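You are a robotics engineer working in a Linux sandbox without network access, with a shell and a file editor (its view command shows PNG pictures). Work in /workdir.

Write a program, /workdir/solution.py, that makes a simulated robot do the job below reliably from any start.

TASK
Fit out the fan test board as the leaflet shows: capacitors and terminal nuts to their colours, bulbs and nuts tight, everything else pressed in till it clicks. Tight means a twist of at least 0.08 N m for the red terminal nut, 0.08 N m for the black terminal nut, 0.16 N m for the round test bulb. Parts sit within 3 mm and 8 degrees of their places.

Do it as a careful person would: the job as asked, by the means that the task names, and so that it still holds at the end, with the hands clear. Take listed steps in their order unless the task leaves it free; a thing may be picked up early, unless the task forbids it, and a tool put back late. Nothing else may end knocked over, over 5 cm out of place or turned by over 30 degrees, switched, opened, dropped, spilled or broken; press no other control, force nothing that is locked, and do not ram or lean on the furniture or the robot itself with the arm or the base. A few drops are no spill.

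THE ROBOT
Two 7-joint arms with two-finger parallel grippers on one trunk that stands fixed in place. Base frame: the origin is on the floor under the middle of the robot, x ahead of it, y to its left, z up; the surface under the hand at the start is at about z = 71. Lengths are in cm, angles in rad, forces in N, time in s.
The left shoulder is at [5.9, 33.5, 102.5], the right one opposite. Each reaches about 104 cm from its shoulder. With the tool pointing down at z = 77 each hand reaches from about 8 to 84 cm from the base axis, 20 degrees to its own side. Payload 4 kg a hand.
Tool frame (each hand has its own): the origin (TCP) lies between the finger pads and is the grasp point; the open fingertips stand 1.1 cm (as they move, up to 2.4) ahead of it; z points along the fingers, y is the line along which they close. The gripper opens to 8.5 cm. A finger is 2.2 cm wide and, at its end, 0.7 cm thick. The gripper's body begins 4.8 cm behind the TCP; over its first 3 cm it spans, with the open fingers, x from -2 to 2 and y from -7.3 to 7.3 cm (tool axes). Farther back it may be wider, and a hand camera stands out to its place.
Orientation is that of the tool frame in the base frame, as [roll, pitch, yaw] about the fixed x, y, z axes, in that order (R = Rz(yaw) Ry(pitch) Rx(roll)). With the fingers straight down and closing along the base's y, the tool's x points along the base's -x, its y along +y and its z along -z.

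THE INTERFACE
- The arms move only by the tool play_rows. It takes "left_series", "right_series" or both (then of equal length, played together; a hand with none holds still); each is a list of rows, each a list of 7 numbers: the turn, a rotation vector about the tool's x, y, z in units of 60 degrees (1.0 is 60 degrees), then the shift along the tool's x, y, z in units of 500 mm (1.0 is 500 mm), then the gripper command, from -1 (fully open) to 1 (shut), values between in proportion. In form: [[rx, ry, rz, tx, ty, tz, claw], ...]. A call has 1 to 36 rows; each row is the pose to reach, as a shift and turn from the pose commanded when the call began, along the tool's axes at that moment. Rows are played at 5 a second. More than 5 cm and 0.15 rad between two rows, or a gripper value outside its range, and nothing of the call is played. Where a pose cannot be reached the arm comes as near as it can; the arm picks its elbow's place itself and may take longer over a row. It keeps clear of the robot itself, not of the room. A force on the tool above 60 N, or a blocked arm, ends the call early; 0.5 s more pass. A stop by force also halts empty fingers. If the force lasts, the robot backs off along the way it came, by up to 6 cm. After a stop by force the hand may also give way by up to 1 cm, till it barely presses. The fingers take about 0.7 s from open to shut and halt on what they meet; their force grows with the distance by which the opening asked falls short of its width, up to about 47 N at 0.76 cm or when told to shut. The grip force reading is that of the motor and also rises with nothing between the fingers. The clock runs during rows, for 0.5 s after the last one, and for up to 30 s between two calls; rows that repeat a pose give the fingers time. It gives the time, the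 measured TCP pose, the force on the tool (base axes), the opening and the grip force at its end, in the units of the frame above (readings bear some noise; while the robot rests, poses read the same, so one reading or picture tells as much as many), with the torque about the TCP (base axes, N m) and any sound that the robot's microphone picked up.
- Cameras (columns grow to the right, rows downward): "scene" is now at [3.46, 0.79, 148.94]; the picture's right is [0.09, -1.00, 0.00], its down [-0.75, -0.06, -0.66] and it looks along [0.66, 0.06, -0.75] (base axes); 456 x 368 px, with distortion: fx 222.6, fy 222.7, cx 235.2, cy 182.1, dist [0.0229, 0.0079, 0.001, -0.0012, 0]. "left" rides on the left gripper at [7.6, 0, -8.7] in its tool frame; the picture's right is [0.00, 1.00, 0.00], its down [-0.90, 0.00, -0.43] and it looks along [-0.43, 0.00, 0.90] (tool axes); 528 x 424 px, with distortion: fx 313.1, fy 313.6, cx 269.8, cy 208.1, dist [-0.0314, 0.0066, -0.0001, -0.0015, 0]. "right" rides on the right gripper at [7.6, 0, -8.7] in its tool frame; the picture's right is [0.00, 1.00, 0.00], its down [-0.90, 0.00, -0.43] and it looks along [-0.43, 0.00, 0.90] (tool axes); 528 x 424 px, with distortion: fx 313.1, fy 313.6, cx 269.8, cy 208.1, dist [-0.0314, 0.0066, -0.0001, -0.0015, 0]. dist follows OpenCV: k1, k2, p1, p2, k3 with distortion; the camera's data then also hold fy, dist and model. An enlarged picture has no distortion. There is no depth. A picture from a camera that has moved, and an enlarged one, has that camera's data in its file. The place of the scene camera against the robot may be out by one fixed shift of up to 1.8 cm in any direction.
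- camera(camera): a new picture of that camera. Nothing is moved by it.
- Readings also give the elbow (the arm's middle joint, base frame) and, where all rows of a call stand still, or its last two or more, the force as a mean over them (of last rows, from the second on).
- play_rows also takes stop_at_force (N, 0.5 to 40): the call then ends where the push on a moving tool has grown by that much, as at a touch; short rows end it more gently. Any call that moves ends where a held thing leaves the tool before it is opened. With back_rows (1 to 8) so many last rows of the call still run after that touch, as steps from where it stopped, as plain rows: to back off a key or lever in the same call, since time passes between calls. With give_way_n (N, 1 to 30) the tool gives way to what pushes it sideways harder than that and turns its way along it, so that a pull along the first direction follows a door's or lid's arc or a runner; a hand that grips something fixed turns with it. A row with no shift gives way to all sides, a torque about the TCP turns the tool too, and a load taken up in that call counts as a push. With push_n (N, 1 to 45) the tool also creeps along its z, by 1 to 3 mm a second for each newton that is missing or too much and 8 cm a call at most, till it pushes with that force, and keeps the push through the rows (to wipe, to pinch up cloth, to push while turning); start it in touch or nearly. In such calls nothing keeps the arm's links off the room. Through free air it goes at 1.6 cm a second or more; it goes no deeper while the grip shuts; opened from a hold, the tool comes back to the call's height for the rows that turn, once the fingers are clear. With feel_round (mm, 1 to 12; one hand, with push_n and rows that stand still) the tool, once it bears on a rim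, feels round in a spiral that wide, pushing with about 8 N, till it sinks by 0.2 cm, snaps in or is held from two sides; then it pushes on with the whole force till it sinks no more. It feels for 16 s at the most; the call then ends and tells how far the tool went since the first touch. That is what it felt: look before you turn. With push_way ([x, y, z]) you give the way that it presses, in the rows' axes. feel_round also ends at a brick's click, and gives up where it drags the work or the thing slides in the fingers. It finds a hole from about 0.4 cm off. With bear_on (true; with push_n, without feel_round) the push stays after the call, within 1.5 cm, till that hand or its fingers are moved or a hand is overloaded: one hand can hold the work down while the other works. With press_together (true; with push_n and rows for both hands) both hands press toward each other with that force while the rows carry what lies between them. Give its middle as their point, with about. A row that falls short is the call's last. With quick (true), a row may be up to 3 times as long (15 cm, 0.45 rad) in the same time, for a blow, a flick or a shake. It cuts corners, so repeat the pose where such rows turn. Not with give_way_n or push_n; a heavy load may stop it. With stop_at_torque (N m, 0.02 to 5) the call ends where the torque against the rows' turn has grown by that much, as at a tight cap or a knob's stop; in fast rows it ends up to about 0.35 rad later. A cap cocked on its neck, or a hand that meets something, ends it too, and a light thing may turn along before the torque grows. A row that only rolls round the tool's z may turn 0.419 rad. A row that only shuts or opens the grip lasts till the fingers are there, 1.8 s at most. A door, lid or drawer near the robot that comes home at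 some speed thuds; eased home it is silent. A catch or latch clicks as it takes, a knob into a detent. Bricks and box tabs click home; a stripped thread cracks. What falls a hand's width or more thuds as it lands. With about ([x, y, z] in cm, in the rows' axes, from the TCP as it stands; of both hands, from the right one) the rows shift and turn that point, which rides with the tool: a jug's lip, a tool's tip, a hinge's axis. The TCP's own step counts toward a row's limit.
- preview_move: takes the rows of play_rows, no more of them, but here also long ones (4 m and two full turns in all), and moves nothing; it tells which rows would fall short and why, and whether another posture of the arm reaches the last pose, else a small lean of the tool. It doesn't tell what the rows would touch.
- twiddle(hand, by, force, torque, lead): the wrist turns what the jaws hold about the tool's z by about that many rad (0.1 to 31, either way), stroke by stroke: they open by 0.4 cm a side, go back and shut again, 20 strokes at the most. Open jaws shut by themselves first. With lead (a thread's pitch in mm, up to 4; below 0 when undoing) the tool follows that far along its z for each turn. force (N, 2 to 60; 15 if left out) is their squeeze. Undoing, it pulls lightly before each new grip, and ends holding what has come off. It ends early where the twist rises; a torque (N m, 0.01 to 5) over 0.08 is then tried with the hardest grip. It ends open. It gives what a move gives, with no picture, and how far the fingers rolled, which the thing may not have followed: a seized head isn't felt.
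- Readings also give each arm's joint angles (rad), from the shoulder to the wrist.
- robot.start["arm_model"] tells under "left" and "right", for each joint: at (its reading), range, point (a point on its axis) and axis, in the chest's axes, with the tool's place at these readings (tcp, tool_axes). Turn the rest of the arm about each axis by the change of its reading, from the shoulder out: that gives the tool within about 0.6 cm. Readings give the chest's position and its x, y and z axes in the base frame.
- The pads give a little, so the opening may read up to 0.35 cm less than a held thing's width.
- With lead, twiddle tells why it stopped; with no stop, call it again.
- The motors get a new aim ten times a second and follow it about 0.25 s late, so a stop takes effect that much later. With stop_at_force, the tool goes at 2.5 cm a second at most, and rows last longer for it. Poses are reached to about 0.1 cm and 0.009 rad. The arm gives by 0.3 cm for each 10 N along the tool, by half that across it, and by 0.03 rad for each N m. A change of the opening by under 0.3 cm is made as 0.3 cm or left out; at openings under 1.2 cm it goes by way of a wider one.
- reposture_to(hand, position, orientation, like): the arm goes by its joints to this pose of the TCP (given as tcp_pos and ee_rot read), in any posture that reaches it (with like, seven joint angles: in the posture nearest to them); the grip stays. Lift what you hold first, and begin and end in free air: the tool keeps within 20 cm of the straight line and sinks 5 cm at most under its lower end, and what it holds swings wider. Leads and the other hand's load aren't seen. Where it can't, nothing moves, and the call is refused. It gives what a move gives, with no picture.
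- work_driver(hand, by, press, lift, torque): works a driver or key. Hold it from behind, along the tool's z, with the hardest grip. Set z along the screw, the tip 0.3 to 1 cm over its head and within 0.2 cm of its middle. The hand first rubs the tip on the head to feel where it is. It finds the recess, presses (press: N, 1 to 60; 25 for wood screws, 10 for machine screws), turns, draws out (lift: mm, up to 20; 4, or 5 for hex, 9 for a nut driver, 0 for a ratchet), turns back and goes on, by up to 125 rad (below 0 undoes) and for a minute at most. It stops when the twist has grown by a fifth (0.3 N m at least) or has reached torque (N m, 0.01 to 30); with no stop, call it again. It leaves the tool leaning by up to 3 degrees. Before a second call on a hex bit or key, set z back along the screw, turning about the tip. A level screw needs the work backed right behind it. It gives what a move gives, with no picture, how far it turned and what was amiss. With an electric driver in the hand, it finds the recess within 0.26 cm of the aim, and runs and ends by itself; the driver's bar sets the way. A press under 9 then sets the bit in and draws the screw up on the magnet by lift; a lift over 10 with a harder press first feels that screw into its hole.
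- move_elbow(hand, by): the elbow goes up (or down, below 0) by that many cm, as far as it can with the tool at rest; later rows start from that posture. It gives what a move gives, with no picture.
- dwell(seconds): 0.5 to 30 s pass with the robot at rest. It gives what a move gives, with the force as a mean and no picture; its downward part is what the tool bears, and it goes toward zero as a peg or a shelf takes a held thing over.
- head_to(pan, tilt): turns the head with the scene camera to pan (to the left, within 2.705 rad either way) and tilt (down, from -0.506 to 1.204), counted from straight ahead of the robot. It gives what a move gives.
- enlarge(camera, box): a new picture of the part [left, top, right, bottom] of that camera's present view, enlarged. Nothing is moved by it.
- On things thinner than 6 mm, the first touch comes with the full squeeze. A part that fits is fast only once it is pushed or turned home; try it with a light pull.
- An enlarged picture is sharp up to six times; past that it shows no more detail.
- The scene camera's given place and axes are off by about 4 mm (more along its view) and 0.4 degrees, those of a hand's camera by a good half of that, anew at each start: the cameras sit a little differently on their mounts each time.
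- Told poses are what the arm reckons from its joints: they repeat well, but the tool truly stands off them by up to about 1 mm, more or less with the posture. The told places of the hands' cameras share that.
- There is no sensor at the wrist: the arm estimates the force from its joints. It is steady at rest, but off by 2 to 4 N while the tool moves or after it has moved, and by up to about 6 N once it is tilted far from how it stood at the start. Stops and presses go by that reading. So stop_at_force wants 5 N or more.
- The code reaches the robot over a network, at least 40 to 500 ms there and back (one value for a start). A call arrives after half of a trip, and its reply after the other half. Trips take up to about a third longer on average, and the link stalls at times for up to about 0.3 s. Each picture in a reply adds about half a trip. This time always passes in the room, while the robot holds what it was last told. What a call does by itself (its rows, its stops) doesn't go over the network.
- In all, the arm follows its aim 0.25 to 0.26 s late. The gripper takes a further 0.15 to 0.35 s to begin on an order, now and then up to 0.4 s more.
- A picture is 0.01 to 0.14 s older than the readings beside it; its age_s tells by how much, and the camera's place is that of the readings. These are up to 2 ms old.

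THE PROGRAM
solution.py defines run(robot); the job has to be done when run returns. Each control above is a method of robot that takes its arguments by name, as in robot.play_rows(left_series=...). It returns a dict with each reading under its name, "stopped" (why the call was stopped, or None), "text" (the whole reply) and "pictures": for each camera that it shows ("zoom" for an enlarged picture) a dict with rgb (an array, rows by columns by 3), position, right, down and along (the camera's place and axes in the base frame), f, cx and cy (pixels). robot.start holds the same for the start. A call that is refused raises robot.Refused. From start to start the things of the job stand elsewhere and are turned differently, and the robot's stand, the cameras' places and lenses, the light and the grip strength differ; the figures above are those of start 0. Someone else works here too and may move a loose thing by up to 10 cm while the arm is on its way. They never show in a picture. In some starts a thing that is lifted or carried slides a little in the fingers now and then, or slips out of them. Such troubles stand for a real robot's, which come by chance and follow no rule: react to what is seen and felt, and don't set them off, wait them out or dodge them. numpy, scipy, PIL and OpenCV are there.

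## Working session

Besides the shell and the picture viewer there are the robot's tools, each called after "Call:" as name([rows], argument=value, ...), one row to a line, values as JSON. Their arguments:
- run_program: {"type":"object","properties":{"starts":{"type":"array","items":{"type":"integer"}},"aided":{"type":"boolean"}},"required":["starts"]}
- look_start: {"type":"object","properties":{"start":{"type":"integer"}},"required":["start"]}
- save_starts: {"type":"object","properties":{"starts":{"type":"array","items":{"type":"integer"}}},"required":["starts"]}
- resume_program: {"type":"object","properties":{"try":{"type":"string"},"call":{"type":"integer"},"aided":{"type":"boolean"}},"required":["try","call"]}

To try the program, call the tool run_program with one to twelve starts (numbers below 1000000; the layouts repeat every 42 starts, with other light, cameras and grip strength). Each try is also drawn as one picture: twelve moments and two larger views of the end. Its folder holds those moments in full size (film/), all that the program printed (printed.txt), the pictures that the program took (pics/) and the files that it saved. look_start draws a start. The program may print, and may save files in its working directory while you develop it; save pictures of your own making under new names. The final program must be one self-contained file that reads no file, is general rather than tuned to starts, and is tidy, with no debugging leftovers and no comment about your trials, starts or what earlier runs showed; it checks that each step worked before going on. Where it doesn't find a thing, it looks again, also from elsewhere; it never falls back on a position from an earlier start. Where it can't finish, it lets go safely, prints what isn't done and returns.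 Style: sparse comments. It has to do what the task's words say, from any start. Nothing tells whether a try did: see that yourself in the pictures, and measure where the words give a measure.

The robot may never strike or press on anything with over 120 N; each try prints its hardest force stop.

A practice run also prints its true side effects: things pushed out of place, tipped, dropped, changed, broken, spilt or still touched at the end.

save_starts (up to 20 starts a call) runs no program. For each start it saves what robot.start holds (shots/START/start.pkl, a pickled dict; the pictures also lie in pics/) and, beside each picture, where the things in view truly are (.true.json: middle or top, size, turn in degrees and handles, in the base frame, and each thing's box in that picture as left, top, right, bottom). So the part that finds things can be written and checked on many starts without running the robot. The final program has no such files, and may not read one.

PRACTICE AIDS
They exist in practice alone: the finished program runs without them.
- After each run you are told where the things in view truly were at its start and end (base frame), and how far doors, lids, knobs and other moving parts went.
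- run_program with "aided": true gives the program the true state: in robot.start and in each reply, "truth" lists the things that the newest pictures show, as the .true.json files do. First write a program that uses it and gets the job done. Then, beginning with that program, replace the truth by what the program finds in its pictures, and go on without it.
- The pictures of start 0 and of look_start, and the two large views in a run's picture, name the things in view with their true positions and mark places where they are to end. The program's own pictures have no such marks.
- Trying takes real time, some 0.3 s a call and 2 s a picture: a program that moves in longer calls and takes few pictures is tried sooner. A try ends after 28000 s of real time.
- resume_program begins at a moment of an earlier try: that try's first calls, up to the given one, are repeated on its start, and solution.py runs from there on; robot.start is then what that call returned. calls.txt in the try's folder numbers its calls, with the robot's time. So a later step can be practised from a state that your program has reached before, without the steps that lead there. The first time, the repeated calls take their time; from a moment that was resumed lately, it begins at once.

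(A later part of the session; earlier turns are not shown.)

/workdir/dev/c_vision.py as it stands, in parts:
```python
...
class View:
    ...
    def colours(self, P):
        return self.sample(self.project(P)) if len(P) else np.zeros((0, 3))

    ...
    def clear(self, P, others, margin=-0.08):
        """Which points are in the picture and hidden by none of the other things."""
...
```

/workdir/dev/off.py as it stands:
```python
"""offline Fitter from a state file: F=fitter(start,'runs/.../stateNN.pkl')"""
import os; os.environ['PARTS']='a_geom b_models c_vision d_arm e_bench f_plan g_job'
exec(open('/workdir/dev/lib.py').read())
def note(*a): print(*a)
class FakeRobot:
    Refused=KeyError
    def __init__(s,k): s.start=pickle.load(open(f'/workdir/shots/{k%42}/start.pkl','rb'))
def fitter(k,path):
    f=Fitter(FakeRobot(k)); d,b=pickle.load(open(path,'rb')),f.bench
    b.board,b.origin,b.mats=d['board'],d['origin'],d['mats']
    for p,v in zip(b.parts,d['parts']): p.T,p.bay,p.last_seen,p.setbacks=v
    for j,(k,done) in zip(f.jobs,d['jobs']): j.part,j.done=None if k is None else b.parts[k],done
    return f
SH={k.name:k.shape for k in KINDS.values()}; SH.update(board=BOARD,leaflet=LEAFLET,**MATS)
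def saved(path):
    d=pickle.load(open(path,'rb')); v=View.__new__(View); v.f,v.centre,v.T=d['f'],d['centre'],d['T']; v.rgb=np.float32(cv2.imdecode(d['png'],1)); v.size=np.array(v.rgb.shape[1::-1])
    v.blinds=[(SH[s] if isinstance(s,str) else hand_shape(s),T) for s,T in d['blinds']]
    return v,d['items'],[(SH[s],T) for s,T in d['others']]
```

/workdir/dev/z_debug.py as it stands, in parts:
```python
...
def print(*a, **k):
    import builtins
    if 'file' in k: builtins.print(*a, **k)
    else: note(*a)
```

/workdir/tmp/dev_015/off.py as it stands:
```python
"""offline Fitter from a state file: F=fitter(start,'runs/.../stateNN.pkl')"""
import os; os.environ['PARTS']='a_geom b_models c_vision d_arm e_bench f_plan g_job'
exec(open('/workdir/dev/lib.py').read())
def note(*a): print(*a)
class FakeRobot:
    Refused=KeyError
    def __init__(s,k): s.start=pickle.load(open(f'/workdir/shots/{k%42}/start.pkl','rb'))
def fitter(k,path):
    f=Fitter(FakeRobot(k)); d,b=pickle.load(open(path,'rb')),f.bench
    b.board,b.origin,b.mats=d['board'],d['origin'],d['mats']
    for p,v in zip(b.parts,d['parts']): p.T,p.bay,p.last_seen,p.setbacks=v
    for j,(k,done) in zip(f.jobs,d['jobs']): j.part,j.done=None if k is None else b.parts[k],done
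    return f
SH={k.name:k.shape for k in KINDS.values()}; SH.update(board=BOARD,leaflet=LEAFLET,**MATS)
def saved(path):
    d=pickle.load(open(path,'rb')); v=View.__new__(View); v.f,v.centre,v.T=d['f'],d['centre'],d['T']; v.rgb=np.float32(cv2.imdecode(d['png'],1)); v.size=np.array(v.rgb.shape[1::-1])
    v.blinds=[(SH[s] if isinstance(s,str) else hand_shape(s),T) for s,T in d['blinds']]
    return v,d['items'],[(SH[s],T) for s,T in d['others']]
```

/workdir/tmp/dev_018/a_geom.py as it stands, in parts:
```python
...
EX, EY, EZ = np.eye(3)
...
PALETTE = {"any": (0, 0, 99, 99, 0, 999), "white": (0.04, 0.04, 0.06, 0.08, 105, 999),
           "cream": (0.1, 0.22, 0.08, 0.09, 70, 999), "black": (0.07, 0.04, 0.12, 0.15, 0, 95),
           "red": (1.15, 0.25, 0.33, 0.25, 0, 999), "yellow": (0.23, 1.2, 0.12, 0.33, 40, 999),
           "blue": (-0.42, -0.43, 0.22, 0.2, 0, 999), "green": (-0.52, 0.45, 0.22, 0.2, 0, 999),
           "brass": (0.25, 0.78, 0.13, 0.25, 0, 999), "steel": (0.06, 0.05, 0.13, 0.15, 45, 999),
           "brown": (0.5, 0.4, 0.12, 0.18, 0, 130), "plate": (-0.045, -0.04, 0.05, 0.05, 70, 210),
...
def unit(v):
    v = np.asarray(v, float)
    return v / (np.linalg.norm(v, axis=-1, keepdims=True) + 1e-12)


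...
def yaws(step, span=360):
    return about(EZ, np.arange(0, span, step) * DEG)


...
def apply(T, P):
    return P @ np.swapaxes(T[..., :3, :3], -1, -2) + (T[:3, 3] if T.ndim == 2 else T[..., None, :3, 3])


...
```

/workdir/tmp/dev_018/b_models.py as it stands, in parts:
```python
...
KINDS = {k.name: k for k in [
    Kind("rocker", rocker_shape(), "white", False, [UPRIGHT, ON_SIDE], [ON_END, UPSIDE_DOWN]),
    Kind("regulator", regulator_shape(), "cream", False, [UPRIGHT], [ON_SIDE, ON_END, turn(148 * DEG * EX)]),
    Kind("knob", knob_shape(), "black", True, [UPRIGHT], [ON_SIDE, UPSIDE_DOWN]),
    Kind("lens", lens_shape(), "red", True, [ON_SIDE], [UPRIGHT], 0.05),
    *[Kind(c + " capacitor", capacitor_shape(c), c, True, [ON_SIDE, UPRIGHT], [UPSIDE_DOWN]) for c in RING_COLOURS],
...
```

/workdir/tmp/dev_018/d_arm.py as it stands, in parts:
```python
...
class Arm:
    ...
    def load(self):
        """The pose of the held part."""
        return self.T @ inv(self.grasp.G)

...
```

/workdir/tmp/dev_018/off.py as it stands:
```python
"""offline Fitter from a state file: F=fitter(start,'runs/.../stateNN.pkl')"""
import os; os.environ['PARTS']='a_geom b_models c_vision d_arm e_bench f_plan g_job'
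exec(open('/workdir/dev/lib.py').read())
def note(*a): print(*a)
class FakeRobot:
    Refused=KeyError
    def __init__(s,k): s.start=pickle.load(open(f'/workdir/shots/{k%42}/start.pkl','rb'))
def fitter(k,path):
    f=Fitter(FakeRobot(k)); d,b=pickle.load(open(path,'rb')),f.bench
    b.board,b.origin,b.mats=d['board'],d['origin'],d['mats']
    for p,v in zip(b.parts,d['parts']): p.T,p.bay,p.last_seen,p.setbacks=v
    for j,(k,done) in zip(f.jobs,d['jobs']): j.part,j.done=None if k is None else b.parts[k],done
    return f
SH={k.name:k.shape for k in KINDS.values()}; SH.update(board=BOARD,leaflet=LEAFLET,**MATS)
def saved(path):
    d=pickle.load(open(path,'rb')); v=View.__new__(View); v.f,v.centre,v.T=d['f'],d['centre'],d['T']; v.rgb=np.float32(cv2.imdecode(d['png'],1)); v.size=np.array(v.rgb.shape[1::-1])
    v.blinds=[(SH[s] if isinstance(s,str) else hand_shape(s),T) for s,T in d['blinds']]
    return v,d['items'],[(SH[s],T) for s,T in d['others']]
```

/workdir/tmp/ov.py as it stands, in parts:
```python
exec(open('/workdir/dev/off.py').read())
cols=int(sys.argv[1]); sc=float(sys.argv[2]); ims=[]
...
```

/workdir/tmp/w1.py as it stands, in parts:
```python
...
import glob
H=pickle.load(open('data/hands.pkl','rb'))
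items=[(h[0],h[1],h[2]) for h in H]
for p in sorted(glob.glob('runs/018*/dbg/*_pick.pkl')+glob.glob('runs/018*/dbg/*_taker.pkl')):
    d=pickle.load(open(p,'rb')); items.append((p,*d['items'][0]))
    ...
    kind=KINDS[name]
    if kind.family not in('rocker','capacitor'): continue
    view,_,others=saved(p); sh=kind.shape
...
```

View /workdir/tmp/a.png

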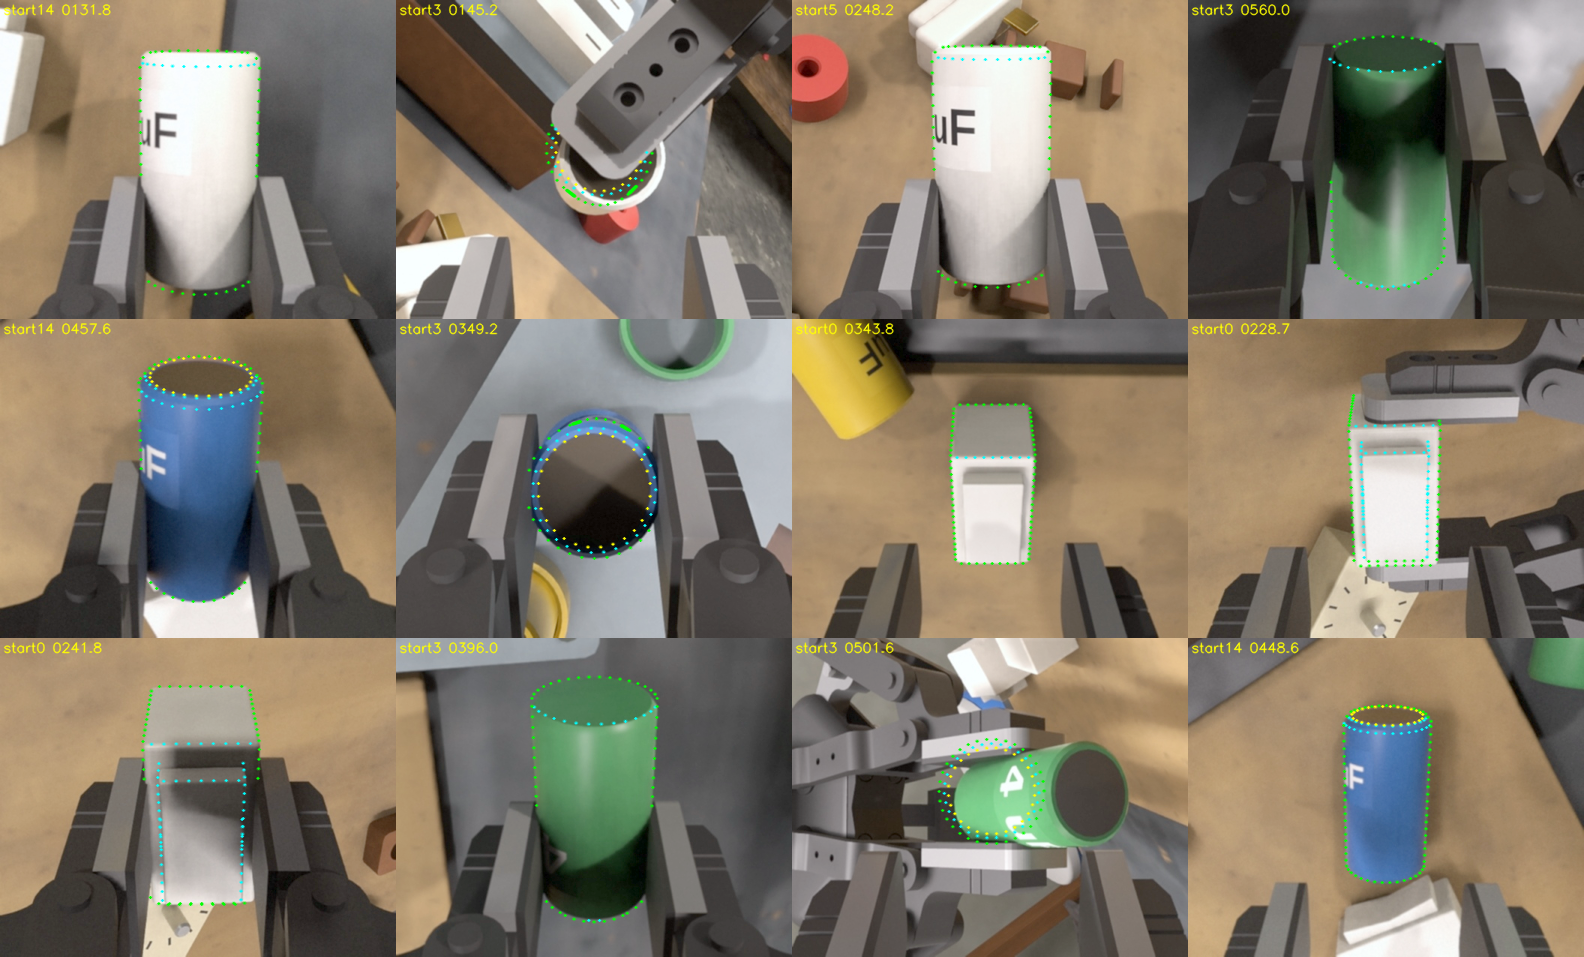

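```bash
cd /workdir; cat > tmp/w2.py <<'E'
exec(open('/workdir/dev/off.py').read())
import glob
H=pickle.load(open('data/hands.pkl','rb'))
items=[(h[0],h[1],h[2]) for h in H]
for p in sorted(glob.glob('runs/018*/dbg/*_pick.pkl')+glob.glob('runs/018*/dbg/*_taker.pkl')+glob.glob('runs/018*/dbg/*_stands.pkl')):
    d=pickle.load(open(p,'rb')); items.append((p,*d['items'][0]))
res=[]
for p,name,T in items:
    kind=KINDS[name]
    if kind.family!='capacitor': continue
    view,_,others=saved(p)
    facing, z, out = max((unit(view.eye - apply(T, z * EZ)) @ T[:3, 2] * out, z, out) for z, out in ((0, -1), (4.6, 1)))
    ring = yaws(18)[:,0]
    disc, rim = (apply(T, r * ring + (z + 0.02 * out) * EZ) for r in (0.5, 1.1))
    seen = view.clear(disc, others)
    if facing<0.1 or seen.sum()<6: continue
    colour = np.median(view.colours(disc[seen]), 0) + 10
    if 'white' in name: share = colour.mean() / np.percentile(view.colours(rim).mean(1) + 10, 70)
    else:
        hue = np.array(PALETTE[name.split()[0]][:2]); share = np.log(colour[:2] / colour[1:]) @ hue / (hue @ hue)
    res.append((name[:5],out,round(float(share),2),round(float(facing),2),int(colour.mean()),p[14:].replace('dbg/','')[:9]))
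import itertools
for k,g in itertools.groupby(sorted(res),key=lambda r:r[:2]): print(k,' '.join(f'{r[2]}/{r[3]}/{r[4]}' for r in g))
E
python3 tmp/w2.py
```

```text
('blue ', 1) -0.77/0.26/68 -0.7/0.38/59 -0.55/0.91/29 -0.45/0.99/23 -0.44/0.91/28 -0.44/0.91/41 -0.43/1.0/62 -0.41/0.97/65 -0.36/0.99/43 -0.36/0.99/47 -0.26/0.37/82
('green', -1) 0.31/0.12/57 0.45/0.11/47 0.59/0.25/83 0.63/0.29/84 0.72/0.29/40 0.75/0.25/58 0.86/0.14/90 1.05/0.38/33 1.1/0.37/71
('green', 1) -0.06/0.91/14 -0.02/0.97/66 -0.01/0.9/28 -0.01/0.91/15 0.0/0.97/71 0.04/0.91/43 0.07/0.9/35 0.08/0.9/34 1.23/1.0/140 1.25/0.97/92
('white', 1) 0.18/0.92/36 0.2/0.9/44 0.23/0.9/29 0.23/0.9/31 0.23/0.9/33 0.23/0.99/26 0.26/0.92/39 0.26/0.92/42 0.26/0.97/61 0.27/0.99/68 0.31/0.98/77 0.31/0.99/79 0.33/0.99/82 0.33/0.99/84 0.34/1.0/82 0.38/1.0/74
('yello', -1) 0.62/0.12/73 0.62/0.28/131 0.95/0.28/88
('yello', 1) -0.01/0.9/238 0.07/0.9/14 0.1/0.9/13 0.14/0.9/22 0.14/1.0/99 0.15/0.9/15 0.15/0.99/44 0.15/0.99/60 0.17/0.36/91 0.17/0.97/54 0.17/0.99/43 0.3/0.36/52 0.4/0.26/56
```

```bash
cd /workdir; for s in 15 14 9 1; do echo == $s; grep -v "stops so far': [0-9]*}$" runs/018_start$s/log.txt | sed -n '/===== 18/,$p' | grep -v " board \| aim \|Not done\|stopped in row" | cut -c1-140 | head -64; done; grep -h TWIDDLE runs/018*/log.txt | cut -c1-330 | head -8
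```

```text
== 15
  105.2  > pick left 1.6 w 4.5 (array([75.6, 31.1, 77.5]), 'tilt', 27) 0.5
  130.6   sees 0.79 [0.12 0.  ]
  142.3   in hand 0.5 1.15 [ 0.02  0.01 -0.04] [ 2.3 -0.9  1.3]
  142.3  > insert left 1.3 w 4.5 (array([77.3, -0.5, 82.4]), 'tilt', 31) 0.5
  147.9   in hand 0.46 0.99 [ 0.   -0.   -0.01] [-0.1 -0.2 -0.1]
  151.4   in hand 0.45 1.03 [ 0. -0. -0.] [-0.1 -0.1 -0.1]
  159.2   TOUCH bulb -0.65 of 2.15 [ 0.05 -0.  ]
  169.0   FELT -1.18 [-0.5  0.4]
  177.8   THREAD 1.68 sank -0.01 rose 0.47 [2.8 3.  3. ]
  192.3   THREAD 1.68 sank -0.12 rose 0.52 [ 0.7  0.6 -0.1]
  205.8   THREAD 1.68 sank 0.39 rose 0.56 [-0.3  2.8  2.4]
  212.3 SETBACK the thread of the bulb does not catch
  214.8  > insert left 1.3 w 4.5 (array([77.2, -0.6, 82.3]), 'tilt', 31) 0.5
  216.7   in hand 0.37 1.14 [-0.   -0.    0.05] [-0.5 -1.6 -0.4]
  220.2   in hand 0.44 1.03 [-0.01 -0.    0.02] [-0.1  0.1 -0. ]
  228.2   TOUCH bulb -0.62 of 2.15 [0.02 0.01]
  236.1   FELT -1.3 [-0.12  0.14]
  243.9   THREAD 1.68 sank 0.11 rose 0.0 [-1.3  2.9 -5.3]
  255.2   STANDS bulb 0.56 [0.   0.   0.77] [ 0.2 -0.1  0.3]
  255.2   turn left -6.02 -7.33 2.67 30
  266.6   STROKE 1.31 1.31 83.51 [-0.04 -0.17 -0.01] [-0.1  1.8  2. ] 22.9
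  276.5   STROKE 1.3 2.61 83.42 [-0.04  0.05  0.  ] [-4.8  4.7  1.7] 21.9
  286.5   STROKE 1.31 3.92 83.46 [ 0.1   0.09 -0.05] [-4.   4.6  2.6] 18.0
  296.6   STROKE 1.31 5.24 83.27 [ 0.2   0.21 -0.05] [-6.8  6.2  4.7] 18.0
  307.1   STROKE 1.32 6.55 83.22 [ 0.11 -0.18  0.06] [-5.5  5.2  3.2] 18.6
  319.1   STROKE 1.31 7.86 83.18 [-0.14  0.08 -0.01] [-7.6  7.3  4.7] 22.1
  329.4   STROKE 1.31 9.17 83.15 [-0.14 -0.04  0.  ] [-6.3  9.5  3.8] 25.2
  340.0   STROKE 1.31 10.48 83.04 [-0.05  0.14  0.04] [-2.1  5.2  3.6] 25.7
  350.4   STROKE 1.31 11.79 82.96 [-0.26  0.06  0.12] [-1.2  5.9  1.8] 22.7
  359.7   STROKE 0.5 12.29 82.91 [0.02 0.23 0.28] [-0.1 -0.2  1.4] 17.8
  368.4   STROKE 1.31 13.59 82.88 [-0.18  0.07  0.09] [ 2.8 -0.1  0.7] 21.2
  378.6   STROKE 1.31 14.9 82.8 [-0.05 -0.03 -0.03] [1.4 1.1 3.4] 21.0
  388.7   STROKE 1.3 16.2 82.7 [-0.16  0.18 -0.1 ] [2.2 4.7 0.2] 18.0
  397.5   STROKE 0.47 16.7 82.64 [-0.33  0.17 -0.47] [-0.2  1.8  1.6] 18.0
  404.4   STROKE 0.21 17.2 82.65 [-0.38  0.54 -0.31] [-0.9  1.4  4. ] 23.1
  408.1   STANDS bulb 0.55 [ 0.    0.   -0.15] [ 0.2 -0.  -0.1]
  408.1   ways [(7.3, 'bulb'), (5.1, 'bulb'), (9.2, 'fuse'), (inf, 'link')]
  408.1  > shift left 0.6 w 4.5 (array([64.1, 28.4, 74.9]), 'tilt', 15) 0.5
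  417.2   sees 0.54 [0.1  0.06]
  428.4   in hand 0.51 1.06 [-0.02  0.03 -0.04] [ 0.   0.7 -0.3]
  428.4  > set down left 0.2 w 4.5 (array([51.8,  3.3, 74.4]), 'tilt', 3) 0.5
  433.7   in hand 0.35 1.04 [ 0.    0.01 -0.  ] [ 0.1  0.1 -0.3]
  443.2  > pick left 3.9 w 4.5 (array([51.5,  3.7, 74. ]), 'tilt', 34) 0.5
  451.2   sees 0.33 [0.27 0.2 ]
  451.2  > pick left 4.2 w 4.5 (array([51. ,  3.3, 73.8]), 'tilt', 38) 0.5
  464.7   sees 0.45 [0.21 0.05]
  469.2 UNWIND left (0.0521779740126401, 0.0022897284253683894) [-0.3   0.91 -1.13  2.14  2.09  0.53  1.69] (array([[-0.33,  0.9 , -1.18,  2
  491.4   in hand 0.23 1.14 [-0.01  0.    0.03] [ 0.4 -0.2  0.4]
  491.4  > insert left 2.8 w 4.5 (array([77. ,  6.1, 82.3]), 'tilt', 45) 0.5
  499.9   in hand 0.47 1.01 [-0.02 -0.    0.04] [-0.1  0.8 -0.1]
  503.4   in hand 0.47 1.05 [-0.01 -0.    0.02] [-0.1  0.1 -0.1]
  511.6   TOUCH bulb -0.75 of 2.15 [-0.12 -0.23]
  519.4   THREAD 1.56 sank -0.18 rose 0.46 [-0.3  1.   1.4]
  533.2   THREAD 1.56 sank 0.42 rose 0.62 [0.3 0.8 0.2]
  547.4   THREAD 1.56 sank 0.48 rose 0.53 [-2.8  0.   2.3]
  553.3 SETBACK the thread of the bulb does not catch
  556.6  > insert left 3.0 w 4.5 (array([77. ,  6.1, 82.3]), 'tilt', 44) 0.5
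  559.4   in hand 0.48 1.01 [ 0.01  0.   -0.05] [0.1 1.2 0.1]
  563.0   in hand 0.49 0.98 [ 0.01  0.   -0.02] [-0.  -0.1 -0. ]
  571.1   TOUCH bulb -0.47 of 2.15 [ 0.22 -0.1 ]
  583.9   FELT -1.2 [ 0.86 -0.59]
  589.8   THREAD 0.48 sank 0.11 rose 0.43 [-1.5 -2.   2.6]
  599.8   THREAD 0.48 sank 0.1 rose 0.45 [-1.4  1.3  2.7]
  609.7   THREAD 0.48 sank 0.0 rose 0.44 [-1.2  0.8  2.8]
== 14
== 9
  758.5 inspect [44.9  -6.47 71.02] missing []
  758.5  > pick left 0.7 w 4.5 (array([68.8, 34.5, 77.7]), 'tilt', 9) 0.5
  770.5   sees 0.71 [0.13 0.01]
  778.9   in hand 0.52 1.39 [0.07 0.11 0.05] [-2.4  6.7 -0.7]
  778.9  > insert left 0.6 w 4.5 (array([72.6,  4.4, 82.5]), 'tilt', 9) 0.5
  784.7   in hand 0.43 1.01 [0.   0.01 0.  ] [ 0.1 -0.3  0. ]
  791.7  > insert left 0.5 w 4.5 (array([70.4,  0.9, 82.4]), 'tilt', 9) 0.5
  794.8   in hand 0.44 1.0 [ 0.01  0.01 -0.01] [-0. -0. -0.]
  797.8   in hand 0.47 1.03 [ 0.01  0.   -0.01] [ 0.2 -0.1  0. ]
  804.3   TOUCH bulb -0.92 of 2.15 [ 0.16 -0.08]
  811.3   THREAD 1.8 sank 0.18 rose 0.1 [-1.8  0.7 -5.5]
  821.5   STANDS bulb 0.38 [-0.01  0.    1.21] [  0.2   0.3 -36.3]
  821.5   turn left -5.24 -7.07 1.84 15
  832.8   STROKE 1.83 1.83 84.04 [ 0.19 -0.03 -0.01] [ 0.  -4.6  1.5] 18.0
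  843.5   STROKE 1.83 3.66 84.03 [0.28 0.23 0.05] [ 2.  -2.6  3.8] 16.8
  857.6   STROKE 1.83 5.49 83.88 [-0.1   0.43 -0.03] [ 0.9 -2.4  2.7] 19.2
  869.8   STROKE 1.83 7.32 83.68 [0.42 0.35 0.09] [-0.8 -1.9  1.9] 19.6
  881.3   STROKE 1.83 9.15 83.68 [ 0.23  0.61 -0.1 ] [ 0.7 -4.5  2.7] 18.9
  892.0   STROKE 1.83 10.98 83.59 [ 0.31  0.49 -0.07] [ 0.4 -1.2  3.9] 19.7
  903.5   STROKE 1.83 12.82 83.46 [0.26 0.07 0.16] [ 0.2 -0.5  2.6] 19.7
  915.7   STROKE 1.83 14.65 83.33 [0.33 0.34 0.05] [ 1.4 -5.2  1.8] 20.5
  927.1   STROKE 1.83 16.48 83.17 [ 0.25  0.48 -0.23] [ 0.4 -0.5  1.7] 19.8
  935.4   STROKE 0.42 16.98 83.14 [ 0.27  0.11 -0.14] [-0.3 -0.9  0.9] 19.5
  941.2   STROKE 0.24 17.48 83.19 [ 0.17  0.07 -0.28] [ 0.7 -2.1  0.9] 19.3
  944.4   STANDS bulb 0.18 [-0.   0.   0.4] [  0.    0.1 -35.9]
  944.4 SETBACK the bulb is not tight
  946.5   STANDS bulb 0.46 [-0.01  0.01  0.22] [  0.3   0.4 -36.2]
  946.5   turn left -5.24 -7.07 1.84 15
  954.2   STROKE 0.24 0.5 83.2 [-0.01  0.04 -0.22] [ 0.8 -1.5 -0.5] 17.5
  959.1   STROKE 0.03 1.0 83.31 [ 0.04 -0.06 -0.22] [ 1.  -0.8  0.5] 17.0
  962.4   STANDS bulb 0.45 [-0.01  0.01  0.18] [  0.4   0.3 -36.2]
  962.4  > pick left 0.8 w 4.5 (array([68.7, 24.3, 77.7]), 'tilt', 14) 0.5
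  965.7   sees 0.73 [0.14 0.  ]
  974.3   in hand 0.56 1.03 [-0.03  0.03  0.01] [0.6 0.6 0.2]
  974.3  > insert left 0.6 w 4.5 (array([74.1,  6.2, 82.4]), 'tilt', 14) 0.5
  977.6   in hand 0.52 1.01 [-0.02  0.01  0.04] [ 0.1 -0.1  0.1]
  979.9   in hand 0.52 1.02 [-0.03  0.    0.04] [-0.1  0.   0. ]
  986.6   TOUCH bulb -1.0 of 2.15 [ 0.1  -0.03]
  994.0   THREAD 1.92 sank 0.3 rose 0.13 [ 0.5 -1.3 -3.2]
 1004.9   STANDS bulb 0.27 [-0.01  0.    1.66] [  0.    0.3 -35.6]
 1004.9   turn left -4.97 -7.07 2.06 15
 1015.6   STROKE 2.1 2.1 84.58 [0.1  0.24 0.  ] [ 3.5 -4.7  2.5] 17.8
 1026.2   STROKE 0.45 2.6 84.45 [0.35 0.15 0.17] [ 1.6 -3.6  0.9] 19.1
 1036.3   STROKE 2.1 4.69 84.42 [ 0.04  0.31 -0.04] [ 2.  -4.   2.1] 17.3
 1049.0   STROKE 2.09 6.79 84.37 [ 0.09  0.24 -0.03] [ 1.1 -2.3  4. ] 20.3
 1061.5   STROKE 2.01 8.8 84.17 [ 0.09 -0.02  0.06] [-1.2 -2.   0.6] 19.2
 1074.5   STROKE 2.09 10.89 84.07 [ 0.02  0.43 -0.08] [ 0.9 -3.   1.3] 18.7
 1086.2   STROKE 2.1 12.98 83.95 [-0.02  0.27 -0.01] [ 0.  -2.6  1.9] 18.9
 1097.4   STROKE 2.1 15.08 83.93 [0.06 0.65 0.01] [ 1.5 -3.2  1.8] 20.3
 1108.9   STROKE 2.09 17.17 83.71 [ 0.4   0.6  -0.01] [-0.9 -4.   2.5] 19.0
 1117.8   STROKE 0.46 17.67 83.65 [ 0.18  0.09 -0.31] [-0.2 -0.4  0.7] 18.1
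 1122.8   STROKE 0.05 18.17 83.46 [ 0.28 -0.02 -0.51] [-3.7 -0.7  0.5] 22.3
 1125.9   STANDS bulb 0.33 [-0.01  0.    0.54] [  0.1   0.3 -35.6]
 1125.9 SETBACK the bulb is not tight
 1127.7   STANDS bulb 0.36 [-0.    0.    0.52] [  0.1   0.2 -35.5]
 1127.7   turn left -4.97 -7.07 2.02 15
 1134.8   STROKE 0.15 0.5 83.49 [ 0.03  0.12 -0.23] [ 1.3 -0.5 -0.2] 20.0
 1140.0   STROKE 0.12 1.0 83.56 [ 0.35  0.19 -0.22] [ 2.  -1.8  0.6] 20.6
 1143.1   STANDS bulb 0.32 [-0.01  0.    0.5 ] [  0.1   0.3 -35.5]
 1143.1 SETBACK the bulb is not tight
 1145.0   STANDS bulb 0.33 [-0.01  0.    0.5 ] [  0.1   0.3 -35.5]
 1145.0   turn left -4.97 -7.07 2.01 15
 1152.4   STROKE 0.12 0.5 83.35 [ 0.09 -0.13 -0.42] [-1.1 -0.7 -0.1] 20.5
 1156.9   STROKE 0.08 1.0 83.39 [ 0.25  0.2  -0.39] [ 1.2 -1.2  0.6] 19.7
== 1
  399.2   TWIDDLE time: 399.2 left_tcp_pos: [35.9, 47.94, 102.08] left_ee_rot: [-3.138, 0.004, -0.002] left_contact_force: [-1.5, -0.8, -0.5] left_mean force: [-1.57, -0.84, -0.53] left_moment: [0.25, -0.11, -0.1] left_gripper_width: 3.44 left_grasp_force: 0.0 left_joint angles: [-1.339, 0.216, -1.04, 1.817, 0.202, 1 79.48
  458.9   TWIDDLE time: 458.9 left_tcp_pos: [35.9, 47.94, 102.08] left_ee_rot: [-3.138, 0.004, -0.002] left_contact_force: [-1.2, -0.7, -0.6] left_mean force: [-1.18, -0.77, -0.51] left_moment: [0.26, 0.0, -0.02] left_gripper_width: 3.44 left_grasp_force: 0.1 left_joint angles: [-1.337, 0.216, -1.04, 1.817, 0.202, 1. 79.35
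  497.8   TWIDDLE time: 497.8 left_tcp_pos: [35.89, 47.94, 102.08] left_ee_rot: [-3.138, 0.004, -0.002] left_contact_force: [0.3, -1.5, -0.5] left_mean force: [0.25, -1.43, -0.51] left_moment: [0.3, 0.18, 0.01] left_gripper_width: 3.44 left_grasp_force: 0.1 left_joint angles: [-1.337, 0.215, -1.038, 1.817, 0.202, 1.2 79.27
  221.5   TWIDDLE time: 221.5 left_tcp_pos: [58.36, -10.34, 79.86] left_ee_rot: [3.126, -0.009, 2.613] left_contact_force: [0.7, -1.0, -0.7] left_mean force: [0.68, -0.98, -0.62] left_moment: [0.17, 0.26, 0.01] left_gripper_width: 3.72 left_grasp_force: 0.1 left_joint angles: [0.541, 1.199, -0.552, 0.712, 0.539, 1.33 79.86
  281.1   TWIDDLE time: 281.1 left_tcp_pos: [58.27, -10.25, 79.81] left_ee_rot: [3.134, -0.005, 2.616] left_contact_force: [1.2, -1.3, -0.1] left_mean force: [0.71, -1.16, -0.21] left_moment: [0.15, 0.41, -0.1] left_gripper_width: 3.72 left_grasp_force: 0.1 left_joint angles: [0.532, 1.189, -0.55, 0.735, 0.529, 1.319 79.81
  320.6   TWIDDLE time: 320.6 left_tcp_pos: [58.28, -10.33, 79.76] left_ee_rot: [-3.133, 0.016, -1.633] left_contact_force: [0.6, -1.9, 0.0] left_mean force: [0.51, -1.86, 0.08] left_moment: [0.25, 0.18, -0.06] left_gripper_width: 3.64 left_grasp_force: 0.0 left_joint angles: [0.637, 1.141, -0.194, 0.749, 0.204, 1.26 79.76
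  451.4   TWIDDLE time: 451.4 left_tcp_pos: [35.98, 47.98, 102.03] left_ee_rot: [3.14, 0.0, -0.004] left_contact_force: [0.8, -1.1, 0.1] left_mean force: [0.79, -1.2, 0.1] left_moment: [0.29, 0.2, -0.04] left_gripper_width: 3.64 left_grasp_force: 0.0 left_joint angles: [-0.424, 0.099, 0.049, 1.841, -0.005, 1.203, 0.4 79.97
  511.1   TWIDDLE time: 511.1 left_tcp_pos: [35.99, 47.97, 102.03] left_ee_rot: [3.14, 0.0, -0.004] left_contact_force: [0.5, -1.4, 0.1] left_mean force: [0.5, -1.36, 0.13] left_moment: [0.26, 0.22, -0.1] left_gripper_width: 3.64 left_grasp_force: 0.0 left_joint angles: [-0.424, 0.099, 0.049, 1.841, -0.005, 1.203, 0. 80.0
```

```bash
cd /workdir; grep -h twiddle runs/018_start{17,7,16,1,9}/mycalls.txt | cut -c1-520 | sed 's/ q \[[^]]*\]//' | head -16; grep -h -B1 -A8 "TOUCH.*nut" runs/018*/log.txt | grep -v "stops so far': [0-9]*}$" | cut -c1-130 | head -50
```

```text
  399.2 twiddle {'hand': 'right', 'by': 20, 'lead': 1.2, 'torque': 0.16} p [63.31, -15.19, 79.48] F [-1.2, -0.4, 1.3] M [0.13, -0.18, 0.02] w 3.76 0.1  {'fingers rolled': 17.977, 'strokes': 6}
  458.9 twiddle {'hand': 'right', 'by': 20, 'lead': 1.2, 'torque': 0.16} p [63.32, -15.18, 79.35] F [-1.6, -0.3, -0.6] M [0.12, -0.24, 0.11] w 3.76 0.1  {'fingers rolled': 13.265, 'strokes': 5}
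  497.8 twiddle {'hand': 'right', 'by': 20, 'lead': 1.2, 'torque': 0.16} p [63.37, -15.28, 79.27] F [-0.6, -0.3, -1.4] M [0.13, -0.18, 0.01] w 3.67 0.0 the twist at the wrist rose to the torque asked for {'fingers rolled': 4.259, 'strokes': 4}
  221.5 twiddle {'hand': 'left', 'by': 20, 'lead': 1.2, 'torque': 0.16} p [58.36, -10.34, 79.86] F [0.7, -1.0, -0.7] M [0.17, 0.26, 0.01] w 3.72 0.1  {'fingers rolled': 17.802, 'strokes': 6}
  281.1 twiddle {'hand': 'left', 'by': 20, 'lead': 1.2, 'torque': 0.16} p [58.27, -10.25, 79.81] F [1.2, -1.3, -0.1] M [0.15, 0.41, -0.1] w 3.72 0.1  {'fingers rolled': 12.566, 'strokes': 5}
  320.6 twiddle {'hand': 'left', 'by': 20, 'lead': 1.2, 'torque': 0.16} p [58.28, -10.33, 79.76] F [0.6, -1.9, 0.0] M [0.25, 0.18, -0.06] w 3.64 0.0 the twist at the wrist rose to the torque asked for {'fingers rolled': 5.166, 'strokes': 4}
  451.4 twiddle {'hand': 'right', 'by': 20, 'lead': 1.2, 'torque': 0.16} p [58.22, -14.57, 79.97] F [-0.6, 0.4, -0.7] M [0.02, -0.03, 0.06] w 3.61 0.0  {'fingers rolled': 17.977, 'strokes': 6}
  511.1 twiddle {'hand': 'right', 'by': 20, 'lead': 1.2, 'torque': 0.16} p [58.24, -14.59, 80.0] F [0.2, -1.5, -1.8] M [0.36, 0.15, -0.12] w 3.61 0.0  {'fingers rolled': 12.741, 'strokes': 5}
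  539.4 twiddle {'hand': 'right', 'by': 20, 'lead': 1.2, 'torque': 0.16} p [58.27, -14.69, 80.69] F [-0.2, -0.3, 1.2] M [0.01, 0.0, 0.02] w 0.0 41.3 the grip shut on nothing {'fingers rolled': 0.716, 'strokes': 1}
  571.1 twiddle {'hand': 'right', 'by': 20, 'lead': 1.2, 'torque': 0.16} p [58.27, -14.62, 79.32] F [0.2, -0.3, 1.0] M [0.09, 0.22, -0.15] w 3.67 0.1 the twist at the wrist rose to the torque asked for {'fingers rolled': 3.875, 'strokes': 3}
  300.2   aim [-0.05  0.04 -0.02] 0.35
  304.0   TOUCH red nut -0.82 of 1.4 [-0.02 -0.03]
  311.8   THREAD 2.04 sank 0.04 rose 0.0 [-1.7  2.4 -6.2]
  328.0   board 0.53 [-0.01  0.17  0.  ] 0.1
  328.0   STANDS red nut 0.2 [ 0.   -0.    0.43] [0.  0.  0.1]
  328.0   turn right -3.14 -8.38 0.67 0
  399.2     ! right twiddle  {'fingers rolled': 17.977, 'strokes': 6}
  399.2   TWIDDLE time: 399.2 left_tcp_pos: [35.9, 47.94, 102.08] left_ee_rot: [-3.138, 0.004, -0.002] left_contact_force: [-1.5, 
  458.9     ! right twiddle  {'fingers rolled': 13.265, 'strokes': 5}
  458.9   TWIDDLE time: 458.9 left_tcp_pos: [35.9, 47.94, 102.08] left_ee_rot: [-3.138, 0.004, -0.002] left_contact_force: [-1.2, 
--
  129.2   aim [ 0.01 -0.    0.1 ] 0.1
  132.9   TOUCH red nut -0.74 of 1.4 [0.01 0.05]
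  140.8   THREAD 2.28 sank 0.04 rose 0.01 [-2.2 -1.1 -7.7]
  151.1   board 0.5 [0.13 0.18 0.03] 0.1
  151.1   STANDS red nut 0.59 [ 0.02 -0.    0.89] [0.  0.1 0.1]
  151.1   turn left -4.71 -9.69 0.71 0
  221.5     ! left twiddle  {'fingers rolled': 17.802, 'strokes': 6}
  221.5   TWIDDLE time: 221.5 left_tcp_pos: [58.36, -10.34, 79.86] left_ee_rot: [3.126, -0.009, 2.613] left_contact_force: [0.7, -
  281.1     ! left twiddle  {'fingers rolled': 12.566, 'strokes': 5}
  281.1   TWIDDLE time: 281.1 left_tcp_pos: [58.27, -10.25, 79.81] left_ee_rot: [3.134, -0.005, 2.616] left_contact_force: [1.2, -
--
  352.4   aim [ 0.   -0.06  0.02] 0.29
  354.8   TOUCH black nut -0.16 of 1.4 [ 0.09 -0.11]
  359.3   FELT -0.76 [ 0.05 -0.19]
  366.5   THREAD 1.92 sank 0.0 rose 0.0 [ 3.4  1.9 -7.1]
  379.9   board 0.5 [ 0.09 -0.04  0.02] -0.0
  379.9   STANDS black nut 0.23 [-0.01 -0.02  0.66] [ 0.  -0.1 -0. ]
  379.9   turn right -3.67 -5.76 1.91 0
  451.4     ! right twiddle  {'fingers rolled': 17.977, 'strokes': 6}
  451.4   TWIDDLE time: 451.4 left_tcp_pos: [35.98, 47.98, 102.03] left_ee_rot: [3.14, 0.0, -0.004] left_contact_force: [0.8, -1.1
  511.1     ! right twiddle  {'fingers rolled': 12.741, 'strokes': 5}
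```

```bash
cd /workdir; cat tmp/exp.py | head -60; cut -c1-200 runs/019_start1/log.txt | tail -24; cut -c1-200 runs/019_start7/log.txt | tail -24
```

```text
import time
def roll(h,a,step,tag,**kw):
    n=int(np.ceil(abs(a)/step)); A=h.T
    return h.play([A@pose(turn([0,0,a*(k+1)/n])) for k in range(n)],tag,**kw)
def bulb(robot):
    L,R=H(robot,'left'),H(robot,'right')
    B=np.array([60.5,-1.1,75.5])
    robot.head_to(pan=1.0,tilt=0.85)
    R.move(pose(Ry(-60)@DOWN,[45,-62,110]))
    for c in('scene','right'): r=robot.camera(camera=c)
    L.last=R.last
    L.grip(6); L.move(pose(DOWN,[63.7,34.5,92])); roll(L,-4.4,0.4,'wind'); Rn=L.T[:3,:3]
    Rn=Rz(4.4/DEG)@DOWN
    L.exact(pose(Rn,[63.7,34.5,85]),'above'); truth(L.shot('b00'),'bulb')
    L.move(pose(Rn,[63.7,34.5,77.15-1.0+tip(4.5)]),'down',dp=1,stop_at_force=8)
    L.grip(4.0,'shut'); L.by([0,0,12],'lift'); truth(L.shot('b0'),'bulb')
    S=B+[7.2,12.2,0]
    zt=5.35-1.0+tip(4.5)
    L.move(pose(Rn,[*S[:2],90]))
    L.exact(pose(Rn,[*S[:2],78.45+0.5+zt]),'hover'); truth(L.shot('b1'),'bulb')
    L.by([0,0,-3.5],'touch',dp=0.2,stop_at_force=6); truth(L.shot('b2'),'bulb')
    for k in range(4):
        roll(L,1.1,0.3,f'roll{k}',push_n=6); truth(L.shot(f'b3{k}'),'bulb')
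    print(L.last['left_joint angles'])
    L.still(4,'settle',push_n=1)
    for k in range(8):
        L.grip(5.3,'open'); roll(L,-4.4,0.41,'back'); L.grip(4.0,'shut')
        for j in range(2):
            r=roll(L,2.2,0.3,f'stroke{k}',stop_at_torque=0.4); truth(L.shot(f'b4{k}'),'bulb')
            if r['stopped']: break
        if r['stopped']: break
    L.grip(5.3,'open'); truth(L.shot('b5'),'bulb')
    for tq in (0.2,0.3,0.5,0.8):
        L.call('twiddle',f'tq{tq}',hand='left',by=2,lead=3.6,torque=tq); truth(L.shot(f'q{tq}'),'bulb')
def hand(robot):
    L,R=H(robot,'left'),H(robot,'right')
    chest=np.array(robot.start['chest position'])
    K={h:Linkage(robot.start['arm_model'][h],chest) for h in('left','right')}
    def repost(h,T,tag):
        q,s=K[h.h].solve(T); print('like',q[0].round(2),s)
        try: h.call('reposture_to',tag,hand=h.h,position=T[:3,3].tolist(),orientation=Rotation.from_matrix(T[:3,:3]).as_euler('xyz').tolist(),like=q[0].tolist())
        except robot.Refused as e: print('REFUSED',e); h.move(T)
        print('  got',h.last[h.h+'_joint angles'],gap(h.T,T))
    E=Rotation.from_euler('xyz',[90,0,11],degrees=True).as_matrix()
    P=pose(E,np.array([56.95,-20.55,72.9])-E[:,2]*1.55)
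    G1=pose(np.stack([-EZ,EX,-EY],1),[0,-0.7+tip(4),0.7])
    G2=pose(frame(-EZ,EY),[0,0,1.4+tip(2.2)])
    R.grip(5.2); repost(R,moved(P@G1,[0,0,15]),'over'); R.exact(moved(P@G1,[0,0,5]),'above'); R.shot('h0')
    R.move(P@G1,'down',dp=1,stop_at_force=8); R.grip(0,'shut'); R.by([0,0,15],'lift'); truth(R.shot('h1'),'rocker')
    s=.5**.5
    Hh=pose(np.stack([[-1,0,0],[0,-s,s],[0,s,s]],1),[55,-3,90])
    repost(R,Hh@G1,'meet'); R.move(Hh@G1,'meet')
    L.last=R.last; L.grip(3.4)
    if K['left'].solve(Hh@G2)[1][0]>0.5: G2=G2@pose(Rz(180))
    repost(L,Hh@G2@shift(0,0,-12),'pre')
    for d in (8,5,3,1.5,0):
        L.move(Hh@G2@shift(0,0,-d),f'in{d}',dp=1,stop_at_force=8)
        if d in(5,0): L.shot(f'l{d}'); R.last=L.last; R.shot(f'r{d}'); pickle.dump(robot.enlarge(camera='scene',box=[190,90,310,190])['pictures']['zoom'],open(f'z_s{d}.pkl','wb'))
    L.grip(0,'shut'); R.last=L.last; R.show('R'); R.grip(5.2,'open'); R.move(R.T@shift(0,0,-8),'away'); L.last=R.last; L.shot('l9')
    R.move(pose(Rz(-90)@DOWN,[45,-35,100]),'park'); L.last=R.last
  179.6 right 0 [ 0.   0.  -0.7] [0.01 0.02 0.  ] [ 0.11 -0.12  0.06] F [-3.8 -2.3 10.5] M [0.03 0.09 0.04]
  181.2 right 0 [ 0.   0.  -1.4] [0.03 0.03 0.  ] [ 0.11 -0.12  0.  ] F [-7.7 -5.2 19.6] M [0.27 0.23 0.08]
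  182.9 right 0 [ 0.3  0.  -1.4] [ 0.18  0.07 -0.01] [0.11 0.06 0.11] F [-10.2  -4.7  20.5] M [-0.09  0.22 -0.35]
  184.5 right 0 [ 0.3  0.3 -1.4] [0.36 0.2  0.  ] [ 0.11 -0.    0.11] F [-9.4 -7.6 20.5] M [ 0.27  0.33 -0.08]
  186.1 right 0 [-0.3  0.3 -1.4] [0.34 0.2  0.  ] [ 0.11 -0.97 -0.11] F [ 0.9 -4.1 16.8] M [-0.04  0.09 -0.21]
  187.8 right 0 [-0.3 -0.3 -1.4] [0.32 0.18 0.02] [ 0.68 -1.32 -0.01] F [ 4.3  3.2 14. ] M [ 0.16 -0.01 -0.23]
  189.4 right 0 [ 0.   0.  -1.4] [0.34 0.2  0.01] [ 0.22 -0.69 -0.  ] F [-2.  -1.1 16.6] M [ 0.01  0.11 -0.16]
  191.0 right 0 [0. 0. 0.] [ 0.09 -0.02  0.  ] [ 0.11 -0.   -0.  ] F [ 0.  -0.8  1.2] M [ 0.22  0.14 -0.13]
  202.4 right 30 touch [0. 0. 0.] [0. 0. 0.] F [-0.8  0.2  1.1] M [ 0.13 -0.1  -0.2 ]
  204.7 right 30 push35 [ 0.14  0.02 -0.02] [ 0.44 -0.68  0.06] F [-17.7  -7.2  34.9] M [-0.05  0.29  0.02]
  212.7 right 30 give2 [ 0.01  0.   -0.01] [ 0.65 -1.55 -0.01] F [-2.6 -1.3 31.8] M [ 0.34  0.05 -0.21]
  215.4     ! right play_rows stopped in row 8 (right hand): the arm was blocked (hand on something outside); the commanded pose is now the  
  215.4 right 30 give2b [ 0.09 -0.02 -0.01] [ 1.47 -2.51 -0.02] F [-1.  -0.9  2.1] M [ 0.19 -0.32 -0.28]
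  223.3 right 30 give4 [-0.03 -0.02 -0.01] [ 0.91 -1.93 -0.04] F [-7.2 -1.8 32.8] M [ 0.09 -0.39 -0.27]
  226.0     ! right play_rows stopped in row 8 (right hand): the arm was blocked (hand on something outside); the commanded pose is now the  
  226.0 right 30 give4b [ 0.04 -0.11 -0.02] [ 2.35 -2.74  0.09] F [-2.3 -0.4  2.6] M [ 0.02 -0.35 -0.19]
  234.6 right 30 [ 0.   0.  -0.7] [ 0.   -0.01  0.  ] [ 0.04 -0.12  0.09] F [-6.3 -2.7 16.3] M [ 0.1   0.1  -0.22]
  236.3 right 30 [ 0.   0.  -1.4] [-0.01 -0.01  0.  ] [ 0.15 -0.25  0.09] F [-11.   -4.8  25.1] M [ 0.09  0.21 -0.2 ]
  237.9 right 30 [ 0.3  0.  -1.4] [ 0.14  0.04 -0.01] [ 0.04 -0.12  0.09] F [-14.7  -5.1  25.5] M [ 0.01  0.15 -0.32]
  239.5 right 30 [ 0.3  0.3 -1.4] [0.28 0.07 0.  ] [ 0.04 -0.12  0.09] F [-13.1  -7.9  25. ] M [-0.18  0.28 -0.2 ]
  241.2 right 30 [-0.3  0.3 -1.4] [0.24 0.07 0.  ] [ 0.1  -0.89  0.05] F [-4.1 -6.  21.9] M [-0.15  0.03 -0.15]
  242.8 right 30 [-0.3 -0.3 -1.4] [ 0.23  0.05 -0.01] [ 0.55 -1.11 -0.07] F [-1.   0.6 19.6] M [ 0.02 -0.05 -0.3 ]
  244.4 right 30 [ 0.   0.  -1.4] [0.25 0.06 0.  ] [ 0.26 -0.53  0.03] F [-7.3 -3.6 22.5] M [-0.08  0.11 -0.27]
  246.1 right 30 [0. 0. 0.] [0.26 0.07 0.  ] [ 0.07 -0.32 -0.03] F [1.7 0.6 5.3] M [-0.09 -0.11 -0.27]
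  155.9 right 0 give4 [0.01 0.01 0.  ] [ 0.17 -0.3   0.12] F [-4.  -2.3 35.9] M [ 0.22  0.11 -0.03]
  158.2 right 0 give4b [0.03 0.02 0.  ] [ 0.06 -0.13  0.23] F [-2.5 -3.9 46.4] M [ 0.19  0.36 -0.02]
  165.7 right 0 [ 0.   0.  -0.7] [0.01 0.   0.  ] [ 0.   -0.11  0.06] F [-2.9 -2.7 12. ] M [-0.28  0.03  0.  ]
  167.3 right 0 [ 0.   0.  -1.4] [0.02 0.01 0.  ] [ 0.   -0.11  0.06] F [-6.7 -4.7 25.6] M [-0.45  0.17 -0.07]
  169.0 right 0 [ 0.3  0.  -1.4] [0.07 0.01 0.  ] [-0.    0.07  0.17] F [-12.8  -8.1  27.5] M [0.11 0.18 0.12]
  170.7 right 0 [ 0.3  0.3 -1.4] [0.11 0.01 0.  ] [-0.    0.07  0.17] F [-10.5  -9.2  28.8] M [-0.08  0.34  0.19]
  172.4 right 0 [-0.3  0.3 -1.4] [0.09 0.02 0.  ] [ 0.   -0.52  0.06] F [-1.4 -9.5 26.6] M [-0.14  0.2   0.26]
  174.1 right 0 [-0.3 -0.3 -1.4] [0.08 0.02 0.01] [ 0.   -0.74 -0.  ] F [-0.6 -1.7 24.9] M [-0.01  0.17  0.15]
  175.8 right 0 [ 0.   0.  -1.4] [0.11 0.02 0.  ] [ 0.   -0.11  0.11] F [-5.5 -4.1 26.9] M [-0.47  0.35  0.05]
  177.5 right 0 [0. 0. 0.] [0.03 0.01 0.  ] [ 0.   -0.11 -0.  ] F [ 1.6 -0.9 -0.5] M [-0.18  0.09  0.08]
  188.9 right 30 touch [0. 0. 0.] [0. 0. 0.] F [-1.1  1.6  1.5] M [-0.1  -0.27 -0.15]
  191.2 right 30 push35 [ 0.02 -0.03  0.  ] [ 0.37 -0.44  0.11] F [-11.9  -1.1  36.2] M [ 0.02  0.22 -0.31]
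  199.2 right 30 give2 [-0.07 -0.07  0.  ] [ 0.79 -0.91  0.12] F [-3.2 -0.6 34.7] M [ 0.27 -0.22 -0.32]
  201.5 right 30 give2b [-0.11 -0.11 -0.02] [ 1.97 -1.71  0.07] F [-0.5  0.2 47.7] M [ 0.04 -0.36 -0.28]
  209.6 right 30 give4 [-0.05 -0.02  0.02] [ 0.48 -1.62 -0.01] F [-3.7  0.8 35.3] M [ 0.03 -0.35 -0.18]
  211.9 right 30 give4b [-0.09 -0.03  0.01] [ 0.82 -2.54  0.06] F [-1.2  2.3 44.9] M [ 0.14 -0.46 -0.2 ]
  219.2 right 30 [ 0.   0.  -0.7] [0.01 0.   0.  ] [ 0.07 -0.16  0.03] F [-2.4  0.4 11.6] M [-0.13 -0.16 -0.39]
  220.9 right 30 [ 0.   0.  -1.4] [0. 0. 0.] [ 0.03 -0.42  0.03] F [-6.9 -1.3 24.4] M [-0.12 -0.06 -0.41]
  222.6 right 30 [ 0.3  0.  -1.4] [0.02 0.   0.  ] [ 0.19 -0.14  0.32] F [-11.5  -0.7  26.4] M [-0.11  0.09 -0.39]
  224.3 right 30 [ 0.3  0.3 -1.4] [0.02 0.01 0.  ] [-0.04 -0.03  0.2 ] F [-12.6  -4.7  27.5] M [-0.21  0.11 -0.32]
  226.0 right 30 [-0.3  0.3 -1.4] [-0.01  0.01  0.  ] [-0.08 -0.82  0.11] F [-3.  -3.6 23.4] M [-0.19 -0.16 -0.29]
  227.7 right 30 [-0.3 -0.3 -1.4] [-0.02 -0.02  0.  ] [ 0.51 -0.92  0.23] F [-2.3  2.6 21.9] M [ 0.01 -0.18 -0.44]
  229.4 right 30 [ 0.   0.  -1.4] [0. 0. 0.] [ 0.14 -0.55  0.2 ] F [-6.8 -1.1 24.2] M [-0.08 -0.05 -0.38]
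  231.1 right 30 [0. 0. 0.] [ 0.01 -0.01  0.  ] [ 0.08 -0.08  0.06] F [ 1.6  2.2 -1.1] M [-0.12 -0.3  -0.37]
```

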